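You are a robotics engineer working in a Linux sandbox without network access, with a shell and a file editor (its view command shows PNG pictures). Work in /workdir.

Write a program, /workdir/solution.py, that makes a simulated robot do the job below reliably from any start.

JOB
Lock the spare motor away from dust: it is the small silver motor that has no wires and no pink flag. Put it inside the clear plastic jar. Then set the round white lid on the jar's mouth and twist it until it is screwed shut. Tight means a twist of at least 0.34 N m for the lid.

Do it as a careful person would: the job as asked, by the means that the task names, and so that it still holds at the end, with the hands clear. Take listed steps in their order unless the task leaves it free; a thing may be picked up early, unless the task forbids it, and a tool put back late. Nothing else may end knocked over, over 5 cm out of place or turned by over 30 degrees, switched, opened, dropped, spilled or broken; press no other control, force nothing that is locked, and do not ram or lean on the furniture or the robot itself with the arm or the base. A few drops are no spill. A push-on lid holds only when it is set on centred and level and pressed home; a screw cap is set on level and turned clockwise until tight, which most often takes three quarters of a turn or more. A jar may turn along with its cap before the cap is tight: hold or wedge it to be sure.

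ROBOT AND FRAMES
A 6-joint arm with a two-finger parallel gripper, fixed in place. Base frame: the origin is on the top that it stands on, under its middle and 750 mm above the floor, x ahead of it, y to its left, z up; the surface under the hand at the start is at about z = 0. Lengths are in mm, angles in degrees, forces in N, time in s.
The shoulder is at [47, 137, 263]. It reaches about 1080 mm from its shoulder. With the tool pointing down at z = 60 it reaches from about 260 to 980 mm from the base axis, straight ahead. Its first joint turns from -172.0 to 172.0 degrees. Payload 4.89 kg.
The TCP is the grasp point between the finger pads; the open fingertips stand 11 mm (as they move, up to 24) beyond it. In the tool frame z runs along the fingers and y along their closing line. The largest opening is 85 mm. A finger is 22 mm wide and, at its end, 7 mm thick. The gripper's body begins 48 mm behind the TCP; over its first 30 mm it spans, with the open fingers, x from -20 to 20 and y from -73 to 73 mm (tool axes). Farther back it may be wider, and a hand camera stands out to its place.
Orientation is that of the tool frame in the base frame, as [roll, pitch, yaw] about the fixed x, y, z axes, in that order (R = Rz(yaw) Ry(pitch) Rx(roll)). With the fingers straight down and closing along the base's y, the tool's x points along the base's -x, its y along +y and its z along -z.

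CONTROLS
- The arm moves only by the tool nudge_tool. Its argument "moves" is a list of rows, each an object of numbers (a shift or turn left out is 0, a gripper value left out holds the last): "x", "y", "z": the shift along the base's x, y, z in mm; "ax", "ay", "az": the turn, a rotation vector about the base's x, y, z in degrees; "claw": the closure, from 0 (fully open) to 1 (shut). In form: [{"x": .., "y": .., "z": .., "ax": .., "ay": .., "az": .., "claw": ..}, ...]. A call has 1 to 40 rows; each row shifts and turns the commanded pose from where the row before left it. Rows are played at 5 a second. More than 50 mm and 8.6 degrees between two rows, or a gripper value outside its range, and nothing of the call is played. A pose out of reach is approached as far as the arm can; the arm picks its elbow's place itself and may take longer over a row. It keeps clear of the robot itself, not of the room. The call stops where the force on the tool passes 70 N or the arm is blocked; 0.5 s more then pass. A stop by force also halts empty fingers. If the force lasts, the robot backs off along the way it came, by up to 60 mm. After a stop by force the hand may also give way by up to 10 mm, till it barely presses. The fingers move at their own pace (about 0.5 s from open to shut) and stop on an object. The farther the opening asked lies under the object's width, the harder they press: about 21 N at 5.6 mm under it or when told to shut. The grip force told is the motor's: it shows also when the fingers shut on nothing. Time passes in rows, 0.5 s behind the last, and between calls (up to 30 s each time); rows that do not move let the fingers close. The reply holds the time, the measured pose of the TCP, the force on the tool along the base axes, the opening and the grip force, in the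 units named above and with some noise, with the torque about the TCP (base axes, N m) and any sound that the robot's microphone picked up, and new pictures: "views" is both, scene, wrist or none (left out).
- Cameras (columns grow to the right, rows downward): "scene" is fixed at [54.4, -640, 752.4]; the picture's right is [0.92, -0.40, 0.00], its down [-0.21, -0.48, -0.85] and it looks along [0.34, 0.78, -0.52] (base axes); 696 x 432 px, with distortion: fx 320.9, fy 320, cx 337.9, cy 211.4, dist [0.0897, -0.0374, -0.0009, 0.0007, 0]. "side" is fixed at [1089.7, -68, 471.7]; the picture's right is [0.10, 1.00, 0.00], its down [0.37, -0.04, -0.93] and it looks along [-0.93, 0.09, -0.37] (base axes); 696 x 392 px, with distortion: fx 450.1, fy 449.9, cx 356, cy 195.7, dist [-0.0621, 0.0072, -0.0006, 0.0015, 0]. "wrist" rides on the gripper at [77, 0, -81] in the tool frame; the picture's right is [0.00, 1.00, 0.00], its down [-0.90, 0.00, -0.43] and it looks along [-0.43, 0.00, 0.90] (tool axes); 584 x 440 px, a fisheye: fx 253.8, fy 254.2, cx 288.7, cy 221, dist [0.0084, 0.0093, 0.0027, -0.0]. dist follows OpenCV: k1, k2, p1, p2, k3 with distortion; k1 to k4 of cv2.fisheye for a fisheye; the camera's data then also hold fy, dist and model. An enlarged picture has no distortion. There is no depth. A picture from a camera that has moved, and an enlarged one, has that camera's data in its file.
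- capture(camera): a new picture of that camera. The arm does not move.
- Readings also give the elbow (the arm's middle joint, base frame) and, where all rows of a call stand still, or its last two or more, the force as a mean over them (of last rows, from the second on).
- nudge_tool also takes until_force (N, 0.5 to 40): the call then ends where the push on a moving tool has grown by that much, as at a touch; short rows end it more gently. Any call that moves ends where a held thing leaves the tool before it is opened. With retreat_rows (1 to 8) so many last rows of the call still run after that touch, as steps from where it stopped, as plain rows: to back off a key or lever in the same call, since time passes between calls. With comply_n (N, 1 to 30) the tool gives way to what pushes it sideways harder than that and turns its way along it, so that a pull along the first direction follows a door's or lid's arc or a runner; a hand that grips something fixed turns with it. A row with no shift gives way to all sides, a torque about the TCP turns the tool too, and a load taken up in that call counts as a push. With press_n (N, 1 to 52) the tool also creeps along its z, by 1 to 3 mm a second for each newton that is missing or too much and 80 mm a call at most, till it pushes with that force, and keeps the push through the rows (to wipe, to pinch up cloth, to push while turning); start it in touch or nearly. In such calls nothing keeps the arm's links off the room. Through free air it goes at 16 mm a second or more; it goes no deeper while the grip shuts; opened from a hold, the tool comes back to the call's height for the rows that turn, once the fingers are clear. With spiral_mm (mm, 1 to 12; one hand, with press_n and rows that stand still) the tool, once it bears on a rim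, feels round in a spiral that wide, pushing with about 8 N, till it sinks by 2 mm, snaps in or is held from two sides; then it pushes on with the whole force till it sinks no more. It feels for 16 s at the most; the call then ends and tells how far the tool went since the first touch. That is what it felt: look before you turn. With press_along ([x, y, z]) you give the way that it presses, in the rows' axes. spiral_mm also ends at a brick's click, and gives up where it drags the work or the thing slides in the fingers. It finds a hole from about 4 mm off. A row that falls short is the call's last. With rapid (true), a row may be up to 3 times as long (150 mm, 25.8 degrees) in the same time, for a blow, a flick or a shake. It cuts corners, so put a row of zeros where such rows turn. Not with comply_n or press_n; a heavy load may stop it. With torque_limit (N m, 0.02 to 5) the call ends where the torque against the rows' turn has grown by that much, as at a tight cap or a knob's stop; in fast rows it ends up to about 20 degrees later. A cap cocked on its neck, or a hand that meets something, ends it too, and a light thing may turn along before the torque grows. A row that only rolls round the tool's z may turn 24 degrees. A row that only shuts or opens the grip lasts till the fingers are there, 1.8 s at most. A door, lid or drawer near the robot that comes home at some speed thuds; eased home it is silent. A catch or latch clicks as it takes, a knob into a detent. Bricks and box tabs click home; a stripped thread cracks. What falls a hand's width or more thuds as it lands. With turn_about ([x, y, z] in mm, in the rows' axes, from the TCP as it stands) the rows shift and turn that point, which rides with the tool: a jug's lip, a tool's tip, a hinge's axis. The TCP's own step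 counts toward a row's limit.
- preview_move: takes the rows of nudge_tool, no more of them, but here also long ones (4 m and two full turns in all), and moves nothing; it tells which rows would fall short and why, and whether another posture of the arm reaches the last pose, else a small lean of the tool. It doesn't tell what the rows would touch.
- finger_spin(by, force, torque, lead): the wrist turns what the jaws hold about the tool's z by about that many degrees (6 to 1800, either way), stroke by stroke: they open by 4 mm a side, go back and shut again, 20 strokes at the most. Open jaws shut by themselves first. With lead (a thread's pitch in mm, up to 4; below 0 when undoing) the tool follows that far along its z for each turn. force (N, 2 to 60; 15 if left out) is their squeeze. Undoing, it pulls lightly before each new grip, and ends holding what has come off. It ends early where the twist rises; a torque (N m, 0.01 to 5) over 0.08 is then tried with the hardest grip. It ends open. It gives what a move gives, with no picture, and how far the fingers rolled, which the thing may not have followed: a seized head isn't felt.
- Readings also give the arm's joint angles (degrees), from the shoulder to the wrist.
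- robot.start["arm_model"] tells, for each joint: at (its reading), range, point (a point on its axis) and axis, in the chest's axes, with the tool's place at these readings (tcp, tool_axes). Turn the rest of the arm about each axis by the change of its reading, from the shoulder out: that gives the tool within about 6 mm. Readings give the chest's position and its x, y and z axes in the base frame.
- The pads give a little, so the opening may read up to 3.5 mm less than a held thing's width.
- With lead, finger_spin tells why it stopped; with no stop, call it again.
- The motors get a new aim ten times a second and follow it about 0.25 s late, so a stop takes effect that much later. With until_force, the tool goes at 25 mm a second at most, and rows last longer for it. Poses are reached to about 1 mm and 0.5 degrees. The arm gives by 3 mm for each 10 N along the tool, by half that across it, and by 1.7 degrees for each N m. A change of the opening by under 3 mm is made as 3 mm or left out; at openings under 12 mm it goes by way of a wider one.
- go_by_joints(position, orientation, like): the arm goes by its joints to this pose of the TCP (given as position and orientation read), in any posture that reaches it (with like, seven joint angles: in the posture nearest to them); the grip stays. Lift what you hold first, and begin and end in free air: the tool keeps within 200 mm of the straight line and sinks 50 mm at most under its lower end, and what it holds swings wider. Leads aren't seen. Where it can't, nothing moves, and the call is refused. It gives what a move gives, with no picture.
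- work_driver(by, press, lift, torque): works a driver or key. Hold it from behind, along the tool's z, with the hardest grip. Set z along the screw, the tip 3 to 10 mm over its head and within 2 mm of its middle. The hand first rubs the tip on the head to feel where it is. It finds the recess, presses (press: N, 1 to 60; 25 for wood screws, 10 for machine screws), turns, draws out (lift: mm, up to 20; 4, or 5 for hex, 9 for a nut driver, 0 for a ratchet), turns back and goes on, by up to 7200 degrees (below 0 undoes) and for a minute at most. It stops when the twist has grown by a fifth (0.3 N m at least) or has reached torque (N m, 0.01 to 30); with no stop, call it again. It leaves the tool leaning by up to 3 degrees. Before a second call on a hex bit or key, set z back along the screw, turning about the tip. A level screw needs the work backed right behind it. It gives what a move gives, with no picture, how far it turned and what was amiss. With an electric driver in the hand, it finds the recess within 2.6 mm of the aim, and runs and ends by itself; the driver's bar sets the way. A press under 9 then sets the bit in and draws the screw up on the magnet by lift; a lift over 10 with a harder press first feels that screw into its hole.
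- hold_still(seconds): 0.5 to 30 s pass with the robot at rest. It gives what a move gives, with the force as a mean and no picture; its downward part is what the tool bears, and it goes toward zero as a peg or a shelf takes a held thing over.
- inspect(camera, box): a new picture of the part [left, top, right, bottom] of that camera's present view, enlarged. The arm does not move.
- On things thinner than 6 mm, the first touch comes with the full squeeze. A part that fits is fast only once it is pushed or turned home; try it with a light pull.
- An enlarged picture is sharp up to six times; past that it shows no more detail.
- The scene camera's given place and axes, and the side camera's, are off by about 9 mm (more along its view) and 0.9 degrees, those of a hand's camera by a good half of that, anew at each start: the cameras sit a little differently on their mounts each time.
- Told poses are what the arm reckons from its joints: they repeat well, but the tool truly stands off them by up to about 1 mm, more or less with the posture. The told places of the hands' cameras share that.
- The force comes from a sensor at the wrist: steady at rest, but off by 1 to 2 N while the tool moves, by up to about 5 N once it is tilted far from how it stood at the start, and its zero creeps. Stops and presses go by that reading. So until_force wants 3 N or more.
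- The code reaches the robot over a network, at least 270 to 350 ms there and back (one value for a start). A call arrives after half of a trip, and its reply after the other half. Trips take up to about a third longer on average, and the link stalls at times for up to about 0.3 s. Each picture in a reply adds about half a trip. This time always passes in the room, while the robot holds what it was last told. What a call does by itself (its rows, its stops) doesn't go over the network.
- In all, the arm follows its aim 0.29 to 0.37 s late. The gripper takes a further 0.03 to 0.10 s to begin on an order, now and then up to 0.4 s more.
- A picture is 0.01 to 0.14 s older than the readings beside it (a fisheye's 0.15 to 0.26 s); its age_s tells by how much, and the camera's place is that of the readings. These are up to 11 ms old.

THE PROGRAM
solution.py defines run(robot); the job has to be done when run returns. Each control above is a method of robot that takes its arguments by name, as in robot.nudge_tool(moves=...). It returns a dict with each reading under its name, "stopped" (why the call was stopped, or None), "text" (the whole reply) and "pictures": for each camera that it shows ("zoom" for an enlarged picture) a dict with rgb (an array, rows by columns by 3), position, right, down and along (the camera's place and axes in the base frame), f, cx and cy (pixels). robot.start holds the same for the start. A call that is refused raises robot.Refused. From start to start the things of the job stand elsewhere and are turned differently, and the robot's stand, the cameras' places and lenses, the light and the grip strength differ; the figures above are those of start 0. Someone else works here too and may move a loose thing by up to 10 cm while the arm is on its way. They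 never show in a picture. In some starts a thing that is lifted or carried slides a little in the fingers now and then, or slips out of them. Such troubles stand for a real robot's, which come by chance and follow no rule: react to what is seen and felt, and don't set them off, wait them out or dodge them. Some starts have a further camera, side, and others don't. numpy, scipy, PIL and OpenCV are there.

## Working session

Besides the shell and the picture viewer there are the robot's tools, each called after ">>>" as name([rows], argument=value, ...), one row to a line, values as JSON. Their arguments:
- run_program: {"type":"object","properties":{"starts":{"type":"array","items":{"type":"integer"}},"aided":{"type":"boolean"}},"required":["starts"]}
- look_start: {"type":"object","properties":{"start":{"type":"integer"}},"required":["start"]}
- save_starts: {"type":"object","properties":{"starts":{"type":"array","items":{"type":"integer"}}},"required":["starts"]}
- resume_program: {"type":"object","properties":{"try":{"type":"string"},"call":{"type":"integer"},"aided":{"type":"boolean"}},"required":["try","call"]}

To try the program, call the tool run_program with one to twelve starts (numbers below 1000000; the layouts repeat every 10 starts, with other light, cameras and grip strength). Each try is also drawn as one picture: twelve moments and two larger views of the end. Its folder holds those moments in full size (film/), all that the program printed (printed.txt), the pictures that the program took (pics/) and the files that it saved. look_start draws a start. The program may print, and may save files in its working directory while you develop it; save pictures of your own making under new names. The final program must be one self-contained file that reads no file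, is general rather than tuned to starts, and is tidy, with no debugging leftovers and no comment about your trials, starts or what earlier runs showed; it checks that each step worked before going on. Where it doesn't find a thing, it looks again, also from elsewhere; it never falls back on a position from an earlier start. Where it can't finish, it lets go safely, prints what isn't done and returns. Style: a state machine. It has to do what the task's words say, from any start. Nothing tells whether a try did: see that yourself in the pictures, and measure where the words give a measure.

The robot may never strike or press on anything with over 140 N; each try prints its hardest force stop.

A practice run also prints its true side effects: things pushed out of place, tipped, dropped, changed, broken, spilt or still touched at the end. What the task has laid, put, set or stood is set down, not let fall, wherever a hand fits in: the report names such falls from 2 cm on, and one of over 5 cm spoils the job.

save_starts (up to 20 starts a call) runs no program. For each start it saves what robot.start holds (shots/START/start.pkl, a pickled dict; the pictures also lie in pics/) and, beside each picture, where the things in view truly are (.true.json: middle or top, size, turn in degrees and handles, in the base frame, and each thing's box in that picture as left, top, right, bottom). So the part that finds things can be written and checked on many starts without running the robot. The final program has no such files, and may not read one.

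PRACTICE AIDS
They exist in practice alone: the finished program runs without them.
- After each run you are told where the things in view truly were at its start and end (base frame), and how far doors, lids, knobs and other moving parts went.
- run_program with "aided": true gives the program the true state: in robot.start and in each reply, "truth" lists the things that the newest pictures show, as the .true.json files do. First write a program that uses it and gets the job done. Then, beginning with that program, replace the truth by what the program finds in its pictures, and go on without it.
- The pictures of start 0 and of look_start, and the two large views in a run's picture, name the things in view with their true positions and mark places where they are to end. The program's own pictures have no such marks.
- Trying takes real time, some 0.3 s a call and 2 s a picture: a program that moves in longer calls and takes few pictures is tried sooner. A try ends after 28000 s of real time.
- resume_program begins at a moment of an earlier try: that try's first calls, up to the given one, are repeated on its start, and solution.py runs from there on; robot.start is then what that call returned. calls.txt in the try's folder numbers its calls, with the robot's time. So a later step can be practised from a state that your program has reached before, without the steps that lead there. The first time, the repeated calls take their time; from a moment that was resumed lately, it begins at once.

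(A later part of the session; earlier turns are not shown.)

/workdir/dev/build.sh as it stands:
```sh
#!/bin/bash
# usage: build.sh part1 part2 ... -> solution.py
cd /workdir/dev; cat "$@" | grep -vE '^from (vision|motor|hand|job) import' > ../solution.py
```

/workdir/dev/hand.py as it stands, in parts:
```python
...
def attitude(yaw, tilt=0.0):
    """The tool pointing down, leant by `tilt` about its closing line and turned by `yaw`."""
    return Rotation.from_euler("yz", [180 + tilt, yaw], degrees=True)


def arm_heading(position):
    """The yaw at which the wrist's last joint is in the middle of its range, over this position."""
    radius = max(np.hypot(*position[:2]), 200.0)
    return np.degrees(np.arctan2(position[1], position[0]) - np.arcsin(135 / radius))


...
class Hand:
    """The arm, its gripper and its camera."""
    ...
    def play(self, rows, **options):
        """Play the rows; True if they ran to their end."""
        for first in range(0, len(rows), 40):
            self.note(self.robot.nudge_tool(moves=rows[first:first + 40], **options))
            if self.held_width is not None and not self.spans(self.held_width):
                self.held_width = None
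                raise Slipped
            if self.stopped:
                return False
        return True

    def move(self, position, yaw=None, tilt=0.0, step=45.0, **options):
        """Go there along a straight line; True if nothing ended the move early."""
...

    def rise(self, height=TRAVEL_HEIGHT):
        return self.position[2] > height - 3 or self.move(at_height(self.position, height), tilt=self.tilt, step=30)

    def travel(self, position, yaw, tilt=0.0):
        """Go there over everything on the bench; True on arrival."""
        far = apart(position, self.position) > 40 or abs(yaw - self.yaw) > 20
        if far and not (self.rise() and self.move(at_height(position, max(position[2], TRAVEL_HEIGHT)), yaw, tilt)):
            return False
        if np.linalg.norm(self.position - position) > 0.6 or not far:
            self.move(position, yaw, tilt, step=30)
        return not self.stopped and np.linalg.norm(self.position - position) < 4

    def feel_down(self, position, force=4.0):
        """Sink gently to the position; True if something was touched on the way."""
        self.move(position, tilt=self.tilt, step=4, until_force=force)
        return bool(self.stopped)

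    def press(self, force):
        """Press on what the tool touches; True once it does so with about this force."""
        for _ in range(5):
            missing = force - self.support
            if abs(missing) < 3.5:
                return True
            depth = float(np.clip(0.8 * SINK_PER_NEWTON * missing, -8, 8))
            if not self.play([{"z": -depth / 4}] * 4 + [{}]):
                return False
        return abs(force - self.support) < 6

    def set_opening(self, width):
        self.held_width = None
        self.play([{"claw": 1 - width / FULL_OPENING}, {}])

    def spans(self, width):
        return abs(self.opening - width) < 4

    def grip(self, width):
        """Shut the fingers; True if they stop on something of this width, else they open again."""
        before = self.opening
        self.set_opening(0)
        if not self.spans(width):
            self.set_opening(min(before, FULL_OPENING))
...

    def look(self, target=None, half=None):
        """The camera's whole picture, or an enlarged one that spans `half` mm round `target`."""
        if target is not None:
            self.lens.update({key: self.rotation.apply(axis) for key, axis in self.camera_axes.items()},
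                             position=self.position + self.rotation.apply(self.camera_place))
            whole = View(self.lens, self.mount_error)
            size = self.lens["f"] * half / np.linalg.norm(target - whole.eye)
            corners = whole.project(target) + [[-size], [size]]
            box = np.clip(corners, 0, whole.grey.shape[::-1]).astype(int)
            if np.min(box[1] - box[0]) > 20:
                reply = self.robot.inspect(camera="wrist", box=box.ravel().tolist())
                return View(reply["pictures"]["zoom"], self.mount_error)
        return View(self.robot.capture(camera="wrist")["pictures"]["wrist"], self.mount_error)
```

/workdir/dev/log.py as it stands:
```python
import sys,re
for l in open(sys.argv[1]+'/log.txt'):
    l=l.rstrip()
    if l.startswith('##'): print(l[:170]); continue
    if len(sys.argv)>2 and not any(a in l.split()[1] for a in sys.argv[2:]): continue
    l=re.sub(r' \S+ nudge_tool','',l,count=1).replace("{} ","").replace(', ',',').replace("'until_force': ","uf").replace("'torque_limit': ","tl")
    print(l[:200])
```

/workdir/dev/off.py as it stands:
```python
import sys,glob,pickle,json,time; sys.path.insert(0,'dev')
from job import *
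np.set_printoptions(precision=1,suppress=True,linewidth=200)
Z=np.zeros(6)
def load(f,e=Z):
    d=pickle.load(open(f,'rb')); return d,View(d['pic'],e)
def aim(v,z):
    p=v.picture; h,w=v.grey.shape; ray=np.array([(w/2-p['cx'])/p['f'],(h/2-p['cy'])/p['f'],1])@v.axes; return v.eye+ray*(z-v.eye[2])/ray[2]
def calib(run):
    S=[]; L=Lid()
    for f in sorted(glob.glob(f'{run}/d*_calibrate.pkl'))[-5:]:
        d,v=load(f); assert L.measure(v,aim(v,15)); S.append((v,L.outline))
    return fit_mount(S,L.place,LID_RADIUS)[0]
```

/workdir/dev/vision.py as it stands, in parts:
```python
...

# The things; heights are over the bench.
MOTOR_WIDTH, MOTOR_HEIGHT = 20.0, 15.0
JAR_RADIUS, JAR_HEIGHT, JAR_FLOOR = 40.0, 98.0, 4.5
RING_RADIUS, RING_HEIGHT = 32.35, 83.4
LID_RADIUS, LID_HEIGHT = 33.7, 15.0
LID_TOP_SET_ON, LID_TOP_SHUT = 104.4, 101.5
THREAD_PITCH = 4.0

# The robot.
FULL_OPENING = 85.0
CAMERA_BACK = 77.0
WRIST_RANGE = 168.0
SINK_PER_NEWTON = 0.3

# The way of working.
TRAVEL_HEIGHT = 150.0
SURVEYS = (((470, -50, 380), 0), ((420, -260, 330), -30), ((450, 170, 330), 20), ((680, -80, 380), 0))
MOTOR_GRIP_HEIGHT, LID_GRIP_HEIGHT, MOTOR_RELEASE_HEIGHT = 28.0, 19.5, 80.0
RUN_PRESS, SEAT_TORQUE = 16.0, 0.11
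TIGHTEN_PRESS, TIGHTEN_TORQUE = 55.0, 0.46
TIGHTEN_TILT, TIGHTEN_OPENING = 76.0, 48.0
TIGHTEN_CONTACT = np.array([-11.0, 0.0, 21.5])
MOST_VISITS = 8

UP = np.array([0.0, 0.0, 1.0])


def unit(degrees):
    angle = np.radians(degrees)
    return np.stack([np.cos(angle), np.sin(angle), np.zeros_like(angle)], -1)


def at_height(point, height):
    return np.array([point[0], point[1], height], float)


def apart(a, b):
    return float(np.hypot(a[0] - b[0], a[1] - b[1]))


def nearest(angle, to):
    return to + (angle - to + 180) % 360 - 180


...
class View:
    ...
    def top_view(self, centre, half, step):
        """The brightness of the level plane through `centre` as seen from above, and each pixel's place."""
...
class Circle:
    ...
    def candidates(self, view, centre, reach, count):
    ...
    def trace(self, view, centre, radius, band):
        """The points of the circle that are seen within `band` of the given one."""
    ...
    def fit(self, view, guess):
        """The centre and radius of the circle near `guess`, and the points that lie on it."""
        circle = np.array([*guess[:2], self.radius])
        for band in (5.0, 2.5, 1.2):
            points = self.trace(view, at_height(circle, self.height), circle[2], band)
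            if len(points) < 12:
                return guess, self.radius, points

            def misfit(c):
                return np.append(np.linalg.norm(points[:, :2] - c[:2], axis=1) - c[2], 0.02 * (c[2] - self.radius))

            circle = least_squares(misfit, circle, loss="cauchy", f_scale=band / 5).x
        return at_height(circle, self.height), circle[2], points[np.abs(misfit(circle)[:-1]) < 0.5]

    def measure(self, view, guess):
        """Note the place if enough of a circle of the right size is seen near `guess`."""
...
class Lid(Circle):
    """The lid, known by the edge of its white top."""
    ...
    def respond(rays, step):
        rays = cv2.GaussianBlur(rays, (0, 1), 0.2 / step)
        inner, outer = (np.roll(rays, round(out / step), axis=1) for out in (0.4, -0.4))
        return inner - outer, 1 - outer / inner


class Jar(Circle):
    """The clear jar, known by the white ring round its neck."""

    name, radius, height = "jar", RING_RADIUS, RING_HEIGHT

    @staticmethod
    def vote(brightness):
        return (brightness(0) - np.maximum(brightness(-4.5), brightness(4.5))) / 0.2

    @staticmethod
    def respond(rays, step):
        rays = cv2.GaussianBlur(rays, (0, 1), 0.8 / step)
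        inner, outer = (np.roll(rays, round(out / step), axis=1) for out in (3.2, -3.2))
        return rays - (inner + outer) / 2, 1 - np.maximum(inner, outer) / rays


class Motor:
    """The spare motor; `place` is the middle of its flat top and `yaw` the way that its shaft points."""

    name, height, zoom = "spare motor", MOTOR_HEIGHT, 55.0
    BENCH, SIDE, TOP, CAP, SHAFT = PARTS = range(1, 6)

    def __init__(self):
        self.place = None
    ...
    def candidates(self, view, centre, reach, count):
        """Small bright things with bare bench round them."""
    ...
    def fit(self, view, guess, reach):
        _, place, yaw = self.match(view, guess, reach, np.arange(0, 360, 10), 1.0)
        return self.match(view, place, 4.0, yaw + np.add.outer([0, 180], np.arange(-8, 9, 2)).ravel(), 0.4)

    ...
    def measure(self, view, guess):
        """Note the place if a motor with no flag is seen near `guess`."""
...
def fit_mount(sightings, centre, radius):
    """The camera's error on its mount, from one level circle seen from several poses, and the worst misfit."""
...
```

```bash
cd /workdir; cat runs/021_start4/printed.txt | cut -c1-600
```

```text
shift 111.8 [289.0, -206.5, 121.7] [-179.8, -0.2, -97.9] [0.0, 0.8, 0.6] [-0.11, 0.02, 0.02] 66.9  
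    [('parts jar', [287.0, -205.0, 49.0], 0), ('lid', [289.0, -207.0, 110.0], 1)]
down 114.1 [289.1, -206.3, 117.9] [-179.8, -0.1, -97.9] [-0.4, 0.9, 2.0] [-0.1, -0.07, 0.01] 66.9 stopped in row 4: the force on the tool changed by as much as was asked; the commanded pose now lies on the row's line, as far along as the tool got 
    [('parts jar', [287.0, -205.0, 49.0], 0), ('lid', [290.0, -207.0, 106.0], 1)]
spiral 123.1 [287.8, -202.3, 110.1] [-179.6, -0.2, -97.8] [0.1, 0.4, 0.1] [-0.09, 0.02, 0.0] 67.2 stopped in row 3: it sank and bears again, or is held from two sides; the commanded pose is now the measured one ool went since the first touch: [-1.1, 4.2, -7.6]
chest position: [0.0, 0.0, 263.0]
chest axes: [[1.0, 0.0, 0.0], [0.0, 1.0, 0.0], [0.0, 0.0, 1.0]]
stopped in row 3: it sank and bears again, or is held from two sides; the commanded pose is now the measured one
    [('parts jar', [288.0, -202.0, 49.0], 1), ('lid', [288.0, -203.0, 97.0], 1)]
up 125.2 [288.2, -202.3, 127.8] [-179.6, -0.2, -97.8] [-0.6, 0.5, -0.6] [-0.06, -0.08, -0.01] 67.2  
    [('parts jar', [288.0, -202.0, 67.0], 1), ('lid', [288.0, -203.0, 115.0], 1)]
shift 127.1 [284.9, -202.5, 121.6] [-179.6, -0.2, -97.9] [0.1, 0.7, -0.1] [-0.1, 0.05, 0.0] 67.2  
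    [('parts jar', [285.0, -202.0, 61.0], 1), ('lid', [285.0, -203.0, 109.0], 1)]
down 130.1 [285.2, -202.9, 109.6] [-179.6, -0.3, -97.8] [-0.6, 2.0, 4.3] [-0.09, 0.02, 0.0] 67.2 stopped in row 8: the force on the tool changed by as much as was asked; the commanded pose now lies on the row's line, as far along as the tool got 
    [('parts jar', [285.0, -203.0, 49.0], 1), ('lid', [286.0, -203.0, 97.0], 1)]
spiral 148.2 [285.6, -202.6, 109.3] [-179.4, -0.3, -98.7] [-1.7, 0.8, 6.4] [-0.19, 0.01, 0.0] 66.9  7, 89.7, -149.7]
elbow: [54.9, 33.0, 686.9]
joints allow a turn about the tool's z of: [320.0, -20.0]
the tool went since the first touch: [0.4, 0.3, -0.2]
chest position: [0.0, 0.0, 263.0]
chest axes: [[1.0, 0.0, 0.0001], [0.0, 1.0, 0.0], [-0.0001, 0.0, 1.0]]
    [('parts jar', [286.0, -203.0, 49.0], 0), ('lid', [286.0, -203.0, 97.0], 0)]
up 150.2 [285.9, -202.1, 126.1] [-179.7, -0.2, -97.7] [0.2, 0.5, -1.1] [-0.09, 0.04, -0.02] 66.9  
    [('parts jar', [286.0, -202.0, 66.0], 1), ('lid', [286.0, -203.0, 114.0], 1)]
shift 152.1 [285.9, -198.5, 120.2] [-179.7, -0.2, -97.7] [-0.2, 0.6, -0.7] [-0.1, -0.02, 0.01] 66.9  
    [('parts jar', [286.0, -199.0, 60.0], 1), ('lid', [286.0, -199.0, 108.0], 1)]
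down 155.1 [286.2, -198.8, 109.6] [-179.7, -0.2, -97.8] [0.0, 1.8, 3.9] [-0.12, 0.06, 0.0] 66.9 stopped in row 8: the force on the tool changed by as much as was asked; the commanded pose now lies on the row's line, as far along as the tool got 
    [('parts jar', [286.0, -199.0, 49.0], 1), ('lid', [287.0, -199.0, 97.0], 1)]
spiral 173.1 [286.2, -198.7, 109.4] [-179.6, -0.5, -96.8] [-0.9, -0.4, 7.7] [-0.22, -0.08, -0.04] 66.9  , -151.0]
elbow: [53.1, 35.0, 687.0]
joints allow a turn about the tool's z of: [320.0, -20.0]
the tool went since the first touch: [0.1, 0.1, -0.1]
chest position: [0.0, 0.0, 263.0]
chest axes: [[1.0, 0.0, 0.0001], [0.0, 1.0, -0.0001], [-0.0001, 0.0001, 1.0]]
    [('parts jar', [286.0, -199.0, 49.0], 0), ('lid', [287.0, -199.0, 97.0], 0)]
up 175.3 [286.0, -196.9, 126.0] [-179.6, -0.4, -97.8] [0.2, 1.1, -0.9] [-0.16, 0.03, -0.03] 66.9  
    [('parts jar', [286.0, -198.0, 66.0], 0), ('lid', [287.0, -198.0, 114.0], 0)]
```

```bash
cd /workdir; for s in 1 2 3 4 5 6 7 8; do echo -n "$s: "; grep set_lid runs/019_start$s/log.txt | grep -o ' w [0-9.]* [0-9.]*' | tr '\n' ' ' | cut -c1-150; echo; done; python dev/log.py runs/019_start6 pick_lid set_lid | sed -n 8,40p | cut -c1-150;  python dev/log.py runs/019_start8 pick_lid set_lid run_d| sed -n 8,40p | cut -c1-150
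```

```text
1:  w 68.0 39.6  w 68.0 39.4  w 68.0 39.4  w 68.0 39.9 

2:  w 67.2 25.1  w 67.2 26.2  w 67.2 25.7  w 67.2 25.9  w 67.2 26.0  w 67.2 25.8  w 67.2 25.7  w 67.2 25.3 

3:  w 67.2 25.3  w 67.2 25.6  w 66.7 25.0  w 66.7 25.0 

4:  w 66.9 29.9  w 66.9 29.8  w 66.9 29.9  w 67.2 29.6  w 67.2 29.7  w 67.2 30.1  w 67.2 29.9  w 67.2 29.9  w 67.2 29.7  w 67.2 29.9  w 67.2 29.9  w 67.2

5:  w 68.0 27.3  w 68.0 26.6  w 68.0 26.9  w 68.0 26.6 

6:  w 66.8 33.1  w 66.8 33.1  w 66.8 31.6  w 66.8 32.2  w 66.8 31.5  w 66.8 31.5  w 66.8 31.2  w 66.8 31.6  w 66.8 31.6  w 66.8 31.3  w 66.8 31.5  w 66.8

7:  w 68.0 42.8  w 68.0 42.9  w 68.0 43.2  w 68.0 42.9  w 68.0 42.1  w 68.0 43.1  w 68.0 42.7  w 68.0 43.2  w 68.0 43.2  w 68.0 43.5  w 68.0 42.6  w 68.0

8:  w 66.8 28.7  w 66.8 28.6  w 66.8 28.6  w 66.8 28.1 

## state: put motor
## released at 84.4 23.2
## state: check motor
## motor score 0.8705645203590393 [ 0.4 -0.6  0. ]
## state: pick lid
78 2 t 117.6 p [368.5,-307.8,150.6] o [179.9,0.1,123.7] F [-0.3,0.0,0.0] Tz 0.01 w 85.2 0.1 j6 -6.5
79 7 t 120.0 p [613.1,-254.3,150.1] o [179.9,-0.2,145.8] F [-0.3,-0.4,-0.3] Tz 0.01 w 85.2 0.1 j6 -3.2
81 15 t 124.6 p [550.0,-210.0,150.1] o [-179.7,0.0,-100.0] F [0.2,-0.2,-0.2] Tz 0.01 w 85.2 0.1 j6 -117.8
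82 5 t 126.6 p [549.5,-209.9,55.0] o [179.8,0.1,-100.1] F [0.0,-0.1,0.1] Tz 0.03 w 85.2 0.1 j6 -117.7
84 3 t 128.7 p [550.1,-209.1,35.9] o [179.8,0.2,-100.1] F [-0.1,-0.3,-0.1] Tz 0.01 w 85.2 0.1 j6 -117.6
85 5 {uf4.0} t 130.7 p [550.0,-209.9,19.3] o [-179.7,0.0,-100.1] F [-0.2,0.0,0.3] Tz 0.02 w 85.2 0.1 j6 -117.7
86 2 t 132.9 p [549.9,-209.9,19.5] o [-179.7,0.0,-100.1] F [0.1,-0.3,0.4] Tz 0.01 w 67.2 33.7 j6 -117.8
88 6 t 135.7 p [550.0,-209.9,150.6] o [-180.0,0.1,-100.1] F [-0.1,-0.2,-0.6] Tz 0.0 w 67.2 34.0 j6 -117.7
## state: set lid
89 set_lid TRUTH {'lid': ([550.0,-210.0,138.0],0.0,0)}
90 6 t 138.4 p [329.7,-203.0,149.4] o [-180.0,-0.4,-96.2] F [0.0,-0.3,-0.3] Tz 0.01 w 66.8 33.1 j6 -143.9
91 2 t 139.9 p [330.4,-203.5,131.7] o [179.8,0.3,-96.2] F [-0.3,-0.2,0.0] Tz 0.02 w 66.8 33.1 j6 -144.1
92 set_lid TRUTH {'lid': ([330.0,-203.0,123.0],6.0,1)}
93 4 t 142.3 p [325.8,-244.4,128.3] o [-180.0,-0.2,-96.2] F [0.1,0.1,-0.1] Tz 0.01 w 66.8 31.6 j6 -148.1
94 set_lid TRUTH {'lid': ([326.0,-244.0,123.0],6.0,1)}
95 7 {uf5} t 145.2 p [326.3,-243.6,103.2] o [-180.0,-0.2,-96.2] F [-0.1,-0.3,0.2] Tz 0.0 w 66.8 32.2 j6 -148.0
## lid touch False -5.700000000000003
96 3 t 146.8 p [325.5,-243.3,149.7] o [-180.0,-0.2,-96.2] F [0.0,0.0,-0.6] Tz 0.0 w 66.8 31.5 j6 -148.1
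## state: set lid
97 set_lid TRUTH {'lid': ([325.0,-243.0,151.0],6.0,2)}
98 3 t 149.0 p [330.3,-204.0,132.4] o [-179.9,0.1,-96.2] F [0.1,-0.1,-0.1] Tz 0.0 w 66.8 31.5 j6 -144.2
99 set_lid TRUTH {'lid': ([330.0,-204.0,134.0],6.0,2)}
100 4 t 151.3 p [325.7,-243.8,127.3] o [179.9,-0.2,-96.2] F [0.0,0.3,-0.3] Tz 0.01 w 66.8 31.2 j6 -148.0
101 set_lid TRUTH {'lid': ([326.0,-244.0,129.0],6.0,2)}
102 7 {uf5} t 154.3 p [326.0,-243.6,103.2] o [179.9,-0.2,-96.2] F [0.3,-0.3,0.1] Tz 0.01 w 66.8 31.6 j6 -148.0
## lid touch False -5.700000000000003
103 3 t 155.9 p [325.9,-243.4,150.1] o [179.9,-0.2,-96.2] F [-0.2,0.1,-0.6] Tz 0.0 w 66.8 31.6 j6 -148.0
## state: set lid
## state: pick lid
51 2 t 79.2 p [480.6,-266.1,149.9] o [179.9,-0.2,137.0] F [-0.2,0.1,-0.7] Tz 0.0 w 85.2 0.1 j6 -5.0
52 6 t 81.4 p [667.9,-246.0,150.1] o [-179.8,0.0,148.3] F [0.0,-0.1,-0.2] Tz 0.02 w 85.2 0.0 j6 -2.0
53 2 t 82.7 p [666.9,-247.0,150.1] o [179.7,0.2,148.9] F [-0.1,-0.1,0.0] Tz 0.03 w 85.2 0.2 j6 -3.0
55 17 t 87.5 p [601.2,-211.1,150.4] o [-179.7,-0.2,-80.2] F [0.2,0.5,-0.3] Tz 0.01 w 85.2 0.2 j6 -134.4
56 5 t 89.4 p [600.5,-208.9,53.9] o [179.9,0.1,-79.8] F [-0.2,0.2,0.7] Tz 0.03 w 85.2 0.1 j6 -134.7
58 3 t 91.4 p [601.0,-210.3,36.3] o [179.9,0.1,-79.8] F [0.1,0.6,0.4] Tz 0.03 w 85.2 0.0 j6 -134.8
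59 5 {uf4.0} t 93.3 p [601.1,-210.4,19.3] o [179.9,0.1,-79.8] F [0.2,0.2,0.6] Tz 0.01 w 85.2 0.1 j6 -134.8
60 2 t 95.4 p [601.0,-210.3,19.5] o [-180.0,0.1,-79.8] F [-0.2,0.0,0.6] Tz 0.01 w 66.8 30.2 j6 -134.8
61 pick_lid TRUTH {'lid': ([601.0,-210.0,8.0],0.0,0)}
62 6 t 98.1 p [600.7,-210.3,150.3] o [179.9,0.1,-79.8] F [-0.3,0.5,-0.4] Tz -0.01 w 66.8 29.6 j6 -134.8
## state: set lid
63 set_lid TRUTH {'lid': ([601.0,-210.0,138.0],0.0,0)}
64 6 t 100.7 p [421.0,-173.4,149.1] o [-179.9,-0.2,-83.0] F [0.5,-0.1,-0.2] Tz 0.02 w 66.8 28.7 j6 -142.2
65 2 t 102.0 p [421.2,-173.9,132.4] o [179.9,0.1,-83.0] F [-0.4,-0.4,0.0] Tz 0.01 w 66.8 28.6 j6 -142.2
66 set_lid TRUTH {'lid': ([421.0,-173.0,126.0],-5.0,0)}
67 4 t 104.3 p [424.8,-214.5,127.8] o [-179.8,-0.1,-83.0] F [-0.1,0.6,-0.6] Tz 0.02 w 66.8 28.6 j6 -146.0
68 set_lid TRUTH {'lid': ([425.0,-214.0,121.0],-5.0,0)}
69 7 {uf5} t 107.4 p [425.8,-213.8,103.6] o [-179.8,-0.1,-83.0] F [-0.9,-0.2,-0.2] Tz 0.01 w 66.8 28.1 j6 -145.8 stopped in row 7: the force on the to
## lid touch True -5.300000000000011
## state: run down
70 5 t 109.5 p [426.0,-214.3,103.3] o [-179.9,0.1,-83.0] F [-2.1,1.0,11.0] Tz 0.01 w 66.8 28.3 j6 -145.9
71 5 t 111.4 p [426.2,-214.2,103.3] o [-179.9,0.1,-83.0] F [-2.7,1.9,13.8] Tz 0.01 w 66.8 28.8 j6 -145.9
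72 38 {tl0.11} t 123.5 p [426.8,-214.7,100.8] o [179.8,0.2,30.7] F [-0.2,0.1,0.7] Tz 0.01 w 66.8 28.5 j6 100.7 stopped in row 33: the torque grew by t
## turned 246.29912733386766 stopped in row 33: the torque grew by the amount asked; the commanded pose is now the measured one
73 2 t 125.0 p [426.7,-214.6,100.7] o [179.8,0.2,30.7] F [-0.4,0.5,-0.9] Tz 0.01 w 85.2 0.3 j6 100.7
74 3 t 126.5 p [426.4,-214.4,150.0] o [179.8,0.2,30.7] F [0.0,0.2,-0.3] Tz -0.01 w 85.2 0.0 j6 100.7
## state: tighten
## tighten touch True [0.2 1.  1. ]
## stroke 39.1096015342888 None
## tighten touch True [-0.2  0.1  1. ]
## stroke 0.6866789197835885 stopped in row 3: the torque grew by the amount asked; the commanded pose is now the measured one
## done
```

```bash
cd /workdir; python - <<'E'
import re
s=open('dev/vision.py').read()
s=s.replace('''        """The centre and radius of the circle near `guess`, and the points that lie on it."""
        circle = np.array([*guess[:2], self.radius])
        for band in (5.0, 2.5, 1.2):
            points = self.trace(view, at_height(circle, self.height), circle[2], band)''','''        """The centre and radius of the circle near `guess` and on its level, and the points that lie on it."""
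        circle = np.array([*guess[:2], self.radius])
        for band in (5.0, 2.5, 1.2):
            points = self.trace(view, at_height(circle, guess[2]), circle[2], band)''')
s=s.replace("return at_height(circle, self.height), circle[2], points[","return at_height(circle, guess[2]), circle[2], points[")
s=s.replace('''        return inner - outer, 1 - outer / inner

''','''        return inner - outer, 1 - outer / inner

    def pose(self, view, guess):
        """The centre and the lean of the top when it is somewhere over or under `guess`; None if it is not seen."""
        fits = [self.fit(view, guess + rise * UP) for rise in range(-6, 19, 4)]
        centre, radius, _ = max(fits, key=lambda fit: len(fit[2]))
        centre = view.eye + (centre - view.eye) * self.radius / radius
        lean = np.zeros(2)
        for band in (3.0, 1.5):
            rays = self.trace(view, centre, self.radius, band) - view.eye

            def misfit(pose):
                normal = np.append(pose[3:], 1.0)
                points = view.eye + rays * ((pose[:3] - view.eye) @ normal / (rays @ normal))[:, None]
                return np.append(np.linalg.norm(points - pose[:3], axis=1) - self.radius, 8 * pose[3:])

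            best = least_squares(misfit, [*centre, *lean], loss="cauchy", f_scale=0.25, x_scale=[1, 1, 1, 0.03, 0.03])
            centre, lean = best.x[:3], best.x[3:]
        if np.sum(np.abs(best.fun) < 0.5) < 60:
            return None
        return centre, np.degrees(np.arctan(np.linalg.norm(lean)))

''')
open('dev/vision.py','w').write(s)
E
cat > dev/t11.py <<'E'
from off import *
for run in sorted(glob.glob(f'runs/{sys.argv[1]}_start*')):
    e=calib(run); print(run)
    for f in sorted(glob.glob(f'{run}/d*_lid.pkl')):
        d,v=load(f,e); r=d['last']; T=d['truth']
        if 'box' not in d['args'] or r['grip_force']<10: continue
        R=Rotation.from_euler('xyz',r['orientation'],degrees=True); p=np.array(r['position'])
        b=d['args']['box']
        if b[1]<120: continue
        t=time.time(); q=Lid().pose(v,p-4.5*UP)
        tq=R.inv().apply(np.array(T['lid']['centre'])+7.5*UP-p)
        print('   ',f[-16:-4],tq,T['lid']['tilt'],'|',None if q is None else (R.inv().apply(q[0]-p),round(q[1],1)), '%.2fs'%(time.time()-t))
E
python dev/t11.py 019
```

```text
runs/019_start1
    077_pick_lid [-1.   0.8  4.3] 0 | (array([ 0.1, -0.1,  5.2]), np.float64(1.1)) 0.12s
    d079_set_lid [-0.8  0.4  4.5] 0 | (array([-0.4, -0.1,  5.6]), np.float64(1.4)) 0.13s
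    d084_set_lid [-1.   0.2  4. ] 0 | (array([-0. , -0.2,  4.7]), np.float64(1.0)) 0.11s
runs/019_start2
    059_pick_lid [-0.4  0.4  4.6] 1 | (array([-1.4,  1.1,  5.2]), np.float64(1.2)) 0.12s
    d061_set_lid [-0.2  0.1  5.1] 1 | (array([-1. ,  0.7,  5.7]), np.float64(1.4)) 0.12s
    d066_set_lid [-0.4  0.3  4.5] 1 | (array([-1. ,  0.7,  5.6]), np.float64(0.8)) 0.12s
    d069_set_lid [-0.6 -0.2  4.3] 4 | (array([-1.9,  0.7,  5.4]), np.float64(2.9)) 0.15s
    d073_set_lid [-0.8  0.1  4. ] 4 | (array([-2. ,  0.5,  5.3]), np.float64(2.7)) 0.12s
runs/019_start3
    063_pick_lid [-0.7  0.1  4.5] 0 | (array([-0. , -0.6,  5.4]), np.float64(0.6)) 0.12s
    d065_set_lid [-0.8  0.2  4.6] 0 | (array([ 0. , -0.4,  5.3]), np.float64(0.4)) 0.14s
    d070_set_lid [-1.3  0.2  4.9] 0 | (array([-0.3, -0.6,  5.2]), np.float64(0.9)) 0.12s
runs/019_start4
    062_pick_lid [-0.3  0.1  4.7] 0 | (array([ 0.1, -0.8,  5.3]), np.float64(0.7)) 0.12s
    d064_set_lid [-0.5 -0.3  4.9] 1 | (array([-0.1, -0.9,  5.4]), np.float64(0.7)) 0.12s
    d069_set_lid [ 0.8 -0.5  4.7] 1 | (array([ 0.5, -1.2,  5.2]), np.float64(0.6)) 0.12s
    d072_set_lid [ 0.5 -0.2  4.6] 1 | (array([ 0.5, -1.3,  4.9]), np.float64(1.6)) 0.12s
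    d077_set_lid [ 0.1 -0.7  5.2] 1 | (array([-0.2, -1.2,  5.2]), np.float64(1.6)) 0.12s
    d080_set_lid [0.6 0.3 5.2] 1 | (array([ 0.1, -1.1,  5.1]), np.float64(1.6)) 0.12s
    d085_set_lid [0.6 0.  5.1] 1 | (array([-0.1, -1.2,  5.2]), np.float64(1.5)) 0.12s
    d088_set_lid [ 0.  -0.4  4.4] 1 | (array([ 0.1, -1.3,  5.2]), np.float64(1.6)) 0.13s
    d092_set_lid [ 0.4 -0.1  4.6] 1 | (array([ 0.3, -0.9,  5.1]), np.float64(1.5)) 0.12s
runs/019_start5
    062_pick_lid [ 0.2 -0.9  4.3] 0 | (array([ 0.5, -0.1,  5.1]), np.float64(0.5)) 0.12s
    d064_set_lid [ 0.4 -0.2  5. ] 0 | (array([ 0.5, -0.4,  5.3]), np.float64(0.5)) 0.13s
    d069_set_lid [ 0.1 -0.4  4.6] 0 | (array([ 0.1, -0.1,  4.8]), np.float64(0.6)) 0.12s
runs/019_start6
    087_pick_lid [ 0.1 -0.1  4. ] 0 | (array([-0.4, -0.2,  4.8]), np.float64(0.6)) 0.12s
    d089_set_lid [ 0.1 -0.   5.1] 0 | (array([-0.5,  0.2,  4.9]), np.float64(0.8)) 0.12s
    d094_set_lid [-0.4 -0.2 -2.2] 1 | (array([-0.9,  0.1, -2.5]), np.float64(0.7)) 0.11s
    d097_set_lid [-0.2  0.5 -8.8] 2 | (array([-0.4, -0. , -9.1]), np.float64(1.2)) 0.11s
    d101_set_lid [ 0.2 -0.3 -9.2] 2 | (array([-0.7, -0.5, -9.3]), np.float64(1.2)) 0.12s
    d104_set_lid [ 0.6 -0.1 -9.4] 2 | (array([-0.3, -0.4, -9.4]), np.float64(1.2)) 0.12s
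    d108_set_lid [-0.6  0.2 -9. ] 2 | (array([-0.7, -0.6, -9.4]), np.float64(1.2)) 0.12s
    d111_set_lid [-0.  -0.3 -8.6] 2 | (array([-0.2, -0.2, -9.2]), np.float64(1.0)) 0.12s
    d115_set_lid [ 0.5  0.5 -8.9] 2 | (array([-0.4, -0.3, -9. ]), np.float64(1.1)) 0.12s
runs/019_start7
    061_pick_lid [-0.2 -0.   4.1] 0 | (array([-0.1, -0.8,  5.2]), np.float64(0.7)) 0.11s
    d063_set_lid [-0.2  0.3  5.2] 0 | (array([-0.3, -0.5,  5.4]), np.float64(0.7)) 0.12s
    d068_set_lid [-0.7  0.7  5.1] 0 | (array([-0.2, -0.5,  5.1]), np.float64(0.5)) 0.12s
    d071_set_lid [-1.1  0.7  4.8] 0 | (array([-0.3, -0.5,  5.2]), np.float64(0.6)) 0.12s
    d076_set_lid [-0.6  0.4  4.5] 0 | (array([-0.4, -0.8,  5.2]), np.float64(0.6)) 0.12s
    d079_set_lid [-0.5  0.2  5. ] 0 | (array([-0.4, -0.5,  5.3]), np.float64(0.6)) 0.12s
    d084_set_lid [-1.1  0.6  4.9] 0 | (array([-0.2, -0.6,  5.1]), np.float64(0.6)) 0.12s
runs/019_start8
    061_pick_lid [-0.3 -0.1  4. ] 0 | (array([-0.1, -0.2,  4.7]), np.float64(1.0)) 0.11s
    d063_set_lid [-0.2 -0.4  4.8] 0 | (array([-0.2, -0.4,  5. ]), np.float64(0.9)) 0.15s
    d068_set_lid [-0.5 -0.3 -0.7] 0 | (array([-0.2, -0.3, -0.4]), np.float64(0.7)) 0.11s
```

```bash
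cd /workdir; cat > dev/t12.py <<'E'
from off import *
ims=[]
for run in sorted(sum((glob.glob(f'runs/{a}_start*') for a in sys.argv[1:]),[])):
    try: e=calib(run)
    except Exception as x: continue
    out=[]
    for f in sorted(glob.glob(f'{run}/d*_motor.pkl')):
        d,v=load(f,e); T=d['truth']
        if 'box' not in d['args'] or 'parts jar' not in T: continue
        c=np.array(T['parts jar']['centre'])
        if apart(v.eye,c)>15 or apart(aim(v,50),c)>15: continue
        top,pts=v.top_view(at_height(c,14),36,1.0)
        ins=np.linalg.norm(pts[...,:2]-c[:2],axis=-1)<36
        rel=top-np.nanmedian(top[ins])
        a=[int(cv2.morphologyEx(np.uint8((rel>t)&ins),cv2.MORPH_OPEN,np.ones((3,3))).sum()) for t in (0.2,0.35,0.5)]
        out.append(('IN' if apart(T['spare motor']['centre'],c)<35 else 'no',a))
    print(run[5:],out)
E
python dev/t12.py 016 018 019
```

```text
018_start1 [('no', [301, 0, 0])]
018_start2 []
018_start3 []
018_start4 []
018_start5 []
018_start6 []
018_start7 []
018_start8 []
018_start9 [('IN', [401, 264, 205])]
019_start1 [('IN', [487, 388, 332])]
019_start2 [('IN', [411, 369, 339])]
019_start3 [('IN', [403, 376, 321])]
019_start4 [('IN', [408, 377, 325])]
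019_start5 [('IN', [400, 368, 317])]
019_start6 [('no', [1386, 0, 0]), ('IN', [422, 381, 321])]
019_start7 [('IN', [469, 388, 340])]
019_start8 [('IN', [422, 384, 346])]
```

```bash
cd /workdir; cp dev/job.py dev/old/job_v2.py; cp dev/hand.py dev/old/hand_v2.py; python - <<'E'
s=open('dev/vision.py').read()
a=s.index('# The things; heights'); b=s.index('UP = np.array')
s=s[:a]+'''# The things; heights are over the bench.
MOTOR_WIDTH, MOTOR_HEIGHT, MOTOR_LENGTH = 20.0, 15.0, 37.0
JAR_RADIUS, JAR_HEIGHT, JAR_FLOOR = 40.0, 98.0, 4.5
RING_RADIUS, RING_HEIGHT = 32.35, 83.4
LID_RADIUS, LID_HEIGHT = 33.7, 15.0
LID_TOP_SET_ON, LID_TOP_SHUT = 104.4, 101.5
THREAD_PITCH, THREAD_TURN = 4.0, 240.0

# The robot.
FULL_OPENING = 85.0
CAMERA_BACK = 77.0
WRIST_RANGE = 168.0
SINK_PER_NEWTON = 0.3

# The way of working.
TRAVEL_HEIGHT = 150.0
SURVEYS = (((470, -50, 380), 0), ((420, -260, 330), -30), ((450, 170, 330), 20), ((680, -80, 380), 0))
MOTOR_GRIP_HEIGHT = 28.0
MOTOR_RELEASE_HEIGHTS = (72.0, 110.0)
LID_GRIP_RISE = 4.5
MOST_LID_SLIDE, MOST_LID_LEAN = 7.0, 4.0
RUN_PRESS, SEAT_TORQUE = 16.0, 0.11
TIGHTEN_PRESS, TIGHTEN_TURN, TIGHTEN_TORQUE = 56.0, 36.0, 0.44
TIGHTEN_TILT, TIGHTEN_OPENING = 76.0, 48.0
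TIGHTEN_CONTACT = np.array([-11.0, 0.0, 21.5])
MOST_VISITS = 10

'''+s[b:]
s=s.replace('''        return rays - (inner + outer) / 2, 1 - np.maximum(inner, outer) / rays

''','''        return rays - (inner + outer) / 2, 1 - np.maximum(inner, outer) / rays

    def is_empty(self, view):
        """Whether nothing bright lies on the floor, as seen through the mouth."""
        top, points = view.top_view(at_height(self.place, JAR_FLOOR + 10), 36, 1.0)
        floor = np.linalg.norm(points[..., :2] - self.place[:2], axis=-1) < 36
        bright = np.uint8(floor & (top > np.nanmedian(top[floor]) + 0.35))
        return cv2.morphologyEx(bright, cv2.MORPH_OPEN, np.ones((3, 3))).sum() < 60

''')
open('dev/vision.py','w').write(s)

s=open('dev/hand.py').read()
s=s.replace('''            if self.held_width is not None and not self.spans(self.held_width):''','''            if self.held_width is not None and abs(self.opening - self.held_width) > 4:''')
a=s.index('    def rise('); b=s.index('    def look(')
s=s[:a]+'''    def rise(self, height=TRAVEL_HEIGHT):
        """Go straight up; True once the hand is at least that high."""
        for _ in range(3):
            if self.position[2] < height - 3:
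                self.move(at_height(self.position, height), tilt=self.tilt, step=30)
        return self.position[2] >= height - 3

    def travel(self, position, yaw):
        """Go there over everything on the bench, and sink with care; True on arrival."""
        if (apart(position, self.position) > 45 or abs(yaw - self.yaw) > 20) and not self.rise():
            return False
        level = max(position[2], min(self.position[2], TRAVEL_HEIGHT))
        if not self.move(at_height(position, level), yaw):
            return False
        if level > position[2] + 3:
            return not self.feel_down(position, force=8, step=5) and self.play([{}])
        return self.move(position, yaw)

    def feel_down(self, position, force=4.0, step=4.0):
        """Sink gently to the position; True if something was touched on the way."""
        return not self.move(position, tilt=self.tilt, step=step, until_force=force)

    def feel_round(self):
        """Bear on a rim and search round it till what is held sinks in."""
        self.play([{}] * 3, press_n=8, spiral_mm=4)

    def press(self, force):
        """Press on what the tool touches; True once it does so with about this force."""
        for _ in range(5):
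            missing = force - self.support
            if abs(missing) < 3.5:
                return True
            depth = float(np.clip(0.8 * SINK_PER_NEWTON * missing, -8, 8))
            if not self.play([{"z": -depth / 4}] * 4 + [{}]):
                return False
        return abs(force - self.support) < 6

    def set_opening(self, width):
        self.held_width = None
        self.play([{"claw": float(np.clip(1 - width / FULL_OPENING, 0, 1))}, {}])

    def grip(self, least, most):
        """Shut the fingers; True if they stop on something between these widths, else they open again."""
        before = self.opening
        self.set_opening(0)
        if not least - 4 < self.opening < most + 4:
            self.set_opening(before)
            return False
        self.held_width = self.opening
        return True

'''+s[b:]
open('dev/hand.py','w').write(s)
E
cat > dev/job.py <<'E'
from hand import *


class Job:
    """The state machine: each state is a method that returns the next state, or None at the end."""

    FAILINGS = ("the motor is not in the jar", "the lid is not on the jar", "the lid is not screwed tight")
    MOTOR_OUT, LID_OFF, LID_LOOSE, DONE = range(4)

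    def __init__(self, robot):
        self.hand = Hand(robot)
        self.motor, self.jar, self.lid = Motor(), Jar(), Lid()
        self.progress = self.MOTOR_OUT
        self.picked_at = None
        self.lid_turn = 0.0

    def run(self):
        visits = Counter()
        state = self.calibrate
        while state is not None and visits[self.give_up] < 3:
            if visits[state] >= MOST_VISITS or visits[self.give_up]:
                state = self.give_up
            visits[state] += 1
            print("state:", state.__name__.replace("_", " "))
            try:
                state = state()
            except Slipped:
                state = self.put_back
            except (self.hand.robot.Refused, ValueError, cv2.error) as trouble:
                print("step failed:", trouble)
        undone = self.FAILINGS[self.progress:]
        print("not done: " + ", ".join(undone) if undone else "done")

    # Finding things

    def spot(self, thing, centre, reach):
        """Measure the thing if it shows within reach of the centre."""
        for guess in thing.candidates(self.hand.look(), centre, reach, 4):
            if thing.measure(self.hand.look(guess, thing.zoom), guess):
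                return True
        return False

    def search(self, thing):
        """Look for the thing all over the bench, from one viewpoint after another."""
        for position, yaw in SURVEYS:
            if self.hand.travel(np.array(position, float), yaw) and self.spot(thing, np.array(position), 400):
                return True
        print("not found:", thing.name)
        return False

    def see(self, thing):
        """Measure the thing from where the hand is: at its last place, else wherever it shows near there."""
        return thing.measure(self.hand.look(thing.place, thing.zoom), thing.place) or self.spot(thing, thing.place, 160)

    def approach(self, thing, height, yaw, beyond=0.0):
        """Bring the hand over the thing, or so far beyond it; True if a look finds it where it was expected."""
        expected = thing.place
        arrived = self.hand.travel(at_height(expected + beyond * unit(yaw), height), yaw)
        return arrived and self.see(thing) and apart(thing.place, expected) < 5

    def locate(self, thing):
        """Find the thing and measure it with the camera straight above it."""
        def look_down():
            for _ in range(3):
                expected = thing.place
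                if self.approach(thing, TRAVEL_HEIGHT, arm_heading(expected), CAMERA_BACK):
                    return True
                if thing.place is expected:
                    return False
            return False

        return (thing.place is not None and look_down()) or (self.search(thing) and look_down())

    def locate_lid(self, height):
        self.lid.height = height
        self.lid.place = at_height(self.lid.place, height)
        return self.locate(self.lid)

    def held_lid(self):
        """The centre of the held lid's top and its lean, or None."""
        guess = self.hand.position - LID_GRIP_RISE * UP
        return self.lid.pose(self.hand.look(guess, 55), guess)

    def held_lid_is_on(self):
        pose = self.held_lid()
        return pose is not None and LID_TOP_SHUT - 2.5 < pose[0][2] < LID_TOP_SET_ON + 3

    # Handling things

    def jar_gap(self, place, yaw, opening):
        """The room between the jar and a hand that reaches down to this place."""
        ahead, aside = np.array([unit(yaw), unit(yaw + 90)]) @ (self.jar.place - place)
        to_fingers = np.hypot(max(abs(ahead) - 20, 0), max(abs(aside) - 46 - opening / 3, 0))
        to_camera = np.hypot(ahead + CAMERA_BACK, aside) - 28
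        return min(to_fingers, to_camera) - JAR_RADIUS

    def grip_yaw(self, place, yaws, opening):
        """Of these yaws, the handiest that keeps clear of the jar; None if there is none."""
        heading = arm_heading(place)
        clear = [nearest(yaw, heading) for yaw in yaws if self.jar_gap(place, yaw, opening) > 3]
        return min((yaw for yaw in clear if abs(yaw - heading) < WRIST_RANGE), key=lambda yaw: abs(yaw - heading),
                   default=None)

    def grasp(self, position, least, most):
        """Sink to the position and grip; True if something of about this width is held."""
        hand = self.hand
        if hand.feel_down(position) or not hand.grip(least, most):
            hand.rise()
            return False
        return True

    def set_down(self):
        """Lower whatever the fingers hold to the bench where it was picked up, let go and rise."""
        hand = self.hand
        if self.picked_at is not None and hand.opening > 6:
            if hand.travel(at_height(self.picked_at, 60), arm_heading(self.picked_at)):
                hand.feel_down(at_height(self.picked_at, 10))
        self.picked_at = None
        hand.set_opening(hand.opening + 16)
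        hand.rise()

    # States

    def calibrate(self):
        """Find how the camera sits on its mount, from the lid as seen with the hand turned all round."""
        hand, lid = self.hand, self.lid
        hand.set_opening(FULL_OPENING)
        if not self.search(lid):
            return self.calibrate
        heading, sightings = arm_heading(lid.place), []
        for turn, height, beyond in ((0, 230, CAMERA_BACK), (-110, 230, 0), (-110, 150, 0), (0, 150, 0), (110, 150, 0)):
            hand.travel(at_height(lid.place + beyond * unit(heading + turn), height), heading + turn)
            view = hand.look(lid.place, lid.zoom)
            if not lid.measure(view, lid.place):
                return self.calibrate
            sightings.append((view, lid.outline))
        error, misfit = fit_mount(sightings, lid.place, lid.radius)
        if misfit > 0.5:
            return self.calibrate
        hand.mount_error = error
        return self.find_things

    def find_things(self):
        return self.pick_motor if self.search(self.jar) and self.search(self.motor) else self.find_things

    def pick_motor(self):
        """Grip the motor across its can or, where the jar is in the way, from the side away from the jar."""
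        hand, motor, jar = self.hand, self.motor, self.jar
        if not self.locate(motor) or apart(motor.place, jar.place) < JAR_RADIUS:
            return self.check_motor
        opening, offset = MOTOR_WIDTH + 16, 2 * unit(motor.yaw)
        yaw = self.grip_yaw(motor.place + offset, (motor.yaw, motor.yaw + 180), opening)
        if yaw is None:
            inward = jar.place - motor.place
            yaw = nearest(np.degrees(np.arctan2(inward[1], inward[0])), arm_heading(motor.place))
            opening, offset = MOTOR_LENGTH + 18, min(self.jar_gap(motor.place, yaw, 0) - 2, 0) * unit(yaw)
        hand.set_opening(opening)
        if not self.approach(motor, 65, yaw, offset @ unit(yaw)):
            return self.pick_motor
        if not self.grasp(at_height(motor.place + offset, MOTOR_GRIP_HEIGHT), MOTOR_HEIGHT, MOTOR_LENGTH):
            return self.pick_motor
        self.picked_at = hand.position
        hand.rise()
        return self.put_motor

    def put_motor(self):
        """Reach into the jar till the fingers meet its mouth, and let go there."""
        hand, jar = self.hand, self.jar
        if not (self.locate(jar) and self.approach(jar, 136, arm_heading(jar.place))):
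            return self.put_motor
        deepest, highest = MOTOR_RELEASE_HEIGHTS
        if not hand.feel_down(at_height(jar.place, deepest)) or hand.position[2] > highest:
            hand.rise()
            return self.put_motor
        width = hand.held_width
        for _ in range(3):
            hand.play([{"z": 2.5}])
            hand.set_opening(width + 4)
            hand.set_opening(width - 6)
            if hand.opening < width - 4:
                self.picked_at = None
                hand.rise()
                return self.check_motor
        hand.grip(width, width)
        hand.rise()
        return self.put_back

    def check_motor(self):
        """Look down into the jar for the motor."""
        jar = self.jar
        if not self.locate(jar):
            return self.check_motor
        if jar.is_empty(self.hand.look(at_height(jar.place, JAR_FLOOR), 60)):
            self.motor.place = None
            return self.pick_motor
        self.progress = self.LID_OFF
        return self.pick_lid

    def pick_lid(self):
        hand, lid = self.hand, self.lid
        hand.set_opening(FULL_OPENING)
        if not self.locate_lid(LID_HEIGHT):
            lid.place = self.jar.place
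            return self.run_down
        yaw = self.grip_yaw(lid.place, np.arange(0, 360, 10), FULL_OPENING)
        if yaw is None or not self.approach(lid, 55, yaw):
            return self.pick_lid
        if not self.grasp(lid.place + LID_GRIP_RISE * UP, 2 * LID_RADIUS, 2 * LID_RADIUS):
            return self.pick_lid
        self.picked_at = hand.position
        hand.rise()
        return self.set_lid

    def set_lid(self):
        """Measure the jar and the held lid, and lower the one on the other."""
        hand, jar = self.hand, self.jar
        if not self.approach(jar, 134, arm_heading(jar.place), 40):
            self.locate(jar)
            return self.set_lid
        pose = self.held_lid()
        if pose is None or pose[1] > MOST_LID_LEAN or pose[0][2] - hand.position[2] > MOST_LID_SLIDE - LID_GRIP_RISE:
            return self.put_back
        target = at_height(jar.place, LID_TOP_SET_ON) + hand.position - pose[0]
        print("held", pose[0] - hand.position, round(pose[1], 1))
        hand.travel(target + 18 * UP, hand.yaw)
        touched = hand.feel_down(target - 3.5 * UP, step=2.5)
        print("lid touch", touched, hand.position - target)
        if touched and not self.held_lid_is_on():
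            hand.feel_round()
            print("spiral", hand.position - target)
            touched = self.held_lid_is_on()
        if not touched:
            hand.rise()
            return self.set_lid
        self.lid.place, self.lid_turn, self.picked_at = jar.place, 0.0, None
        self.progress = self.LID_LOOSE
        hand.set_opening(FULL_OPENING)
        hand.rise()
        return self.run_down

    def put_back(self):
        """Start afresh with a thing that has slipped or slid."""
        self.set_down()
        return (self.check_motor, self.pick_lid, self.run_down)[self.progress]

    def run_down(self):
        """Turn the lid clockwise down its thread, pressing so that the jar stays, until it seats."""
        hand, lid = self.hand, self.lid
        hand.set_opening(FULL_OPENING)
        if not self.locate_lid(LID_TOP_SET_ON):
            self.progress = self.LID_OFF
            return self.pick_lid
        self.progress = self.LID_LOOSE
        grip_height = LID_TOP_SET_ON + LID_GRIP_RISE
        if not self.approach(lid, 140, arm_heading(lid.place) + 150):
            return self.run_down
        if not self.grasp(at_height(lid.place, grip_height), 2 * LID_RADIUS, 2 * LID_RADIUS):
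            return self.run_down
        hand.press(RUN_PRESS)
        start, step = hand.yaw, 8.0
        count = int((start - arm_heading(hand.position) + WRIST_RANGE) / step)
        ran_free = hand.play([{"az": -step, "z": -THREAD_PITCH * step / 360}] * count, torque_limit=SEAT_TORQUE)
        self.lid_turn += start - hand.yaw
        print("turned", round(start - hand.yaw), ran_free)
        hand.set_opening(FULL_OPENING)
        hand.rise()
        return self.run_down if ran_free or self.lid_turn < THREAD_TURN - 10 else self.tighten

    def tighten(self):
        """Lay the fingers on the lid and press, so that the bench holds the jar; turn, then prove the torque."""
        hand, lid = self.hand, self.lid
        hand.set_opening(TIGHTEN_OPENING)
        if not self.locate_lid(LID_TOP_SHUT):
            return self.run_down
        yaw = arm_heading(lid.place) + 25
        on_lid = lid.place - attitude(yaw, TIGHTEN_TILT).apply(TIGHTEN_CONTACT)
        hand.move(on_lid + 45 * UP, yaw, TIGHTEN_TILT)
        tight = False
        if hand.feel_down(on_lid - 4 * UP, force=6) and hand.position[2] < on_lid[2] + 6:
            print("tighten touch", hand.position - on_lid)
            if hand.press(TIGHTEN_PRESS) and self.twist(TIGHTEN_TURN) and hand.press(TIGHTEN_PRESS):
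                hand.play([{}] * 5)
                start = hand.yaw
                tight = not self.twist(10, torque_limit=TIGHTEN_TORQUE)
                print("proof", tight, round(start - hand.yaw, 1))
        hand.rise(190)
        hand.move(at_height(lid.place + CAMERA_BACK * unit(yaw - 25), 200), yaw - 25)
        return self.check_lid if tight else self.tighten

    def twist(self, angle, **options):
        """Turn the fingers that lie on the lid clockwise about its axis; True if the whole turn was made."""
        pivot = self.hand.rotation.apply(TIGHTEN_CONTACT).tolist()
        return self.hand.play([{"az": -2.0}] * int(angle / 2), turn_about=pivot, **options)

    def check_lid(self):
        """See that the shut jar stands, and leave the hand well clear of it."""
        if not self.locate_lid(LID_TOP_SHUT):
            return self.run_down
        self.progress = self.DONE
        self.hand.rise(250)
        return None

    def give_up(self):
        self.set_down()
        return None


def run(robot):
    Job(robot).run()
E
dev/build.sh vision.py hand.py job.py spy.py; python -c "import solution"
```

```text
(no output)
```

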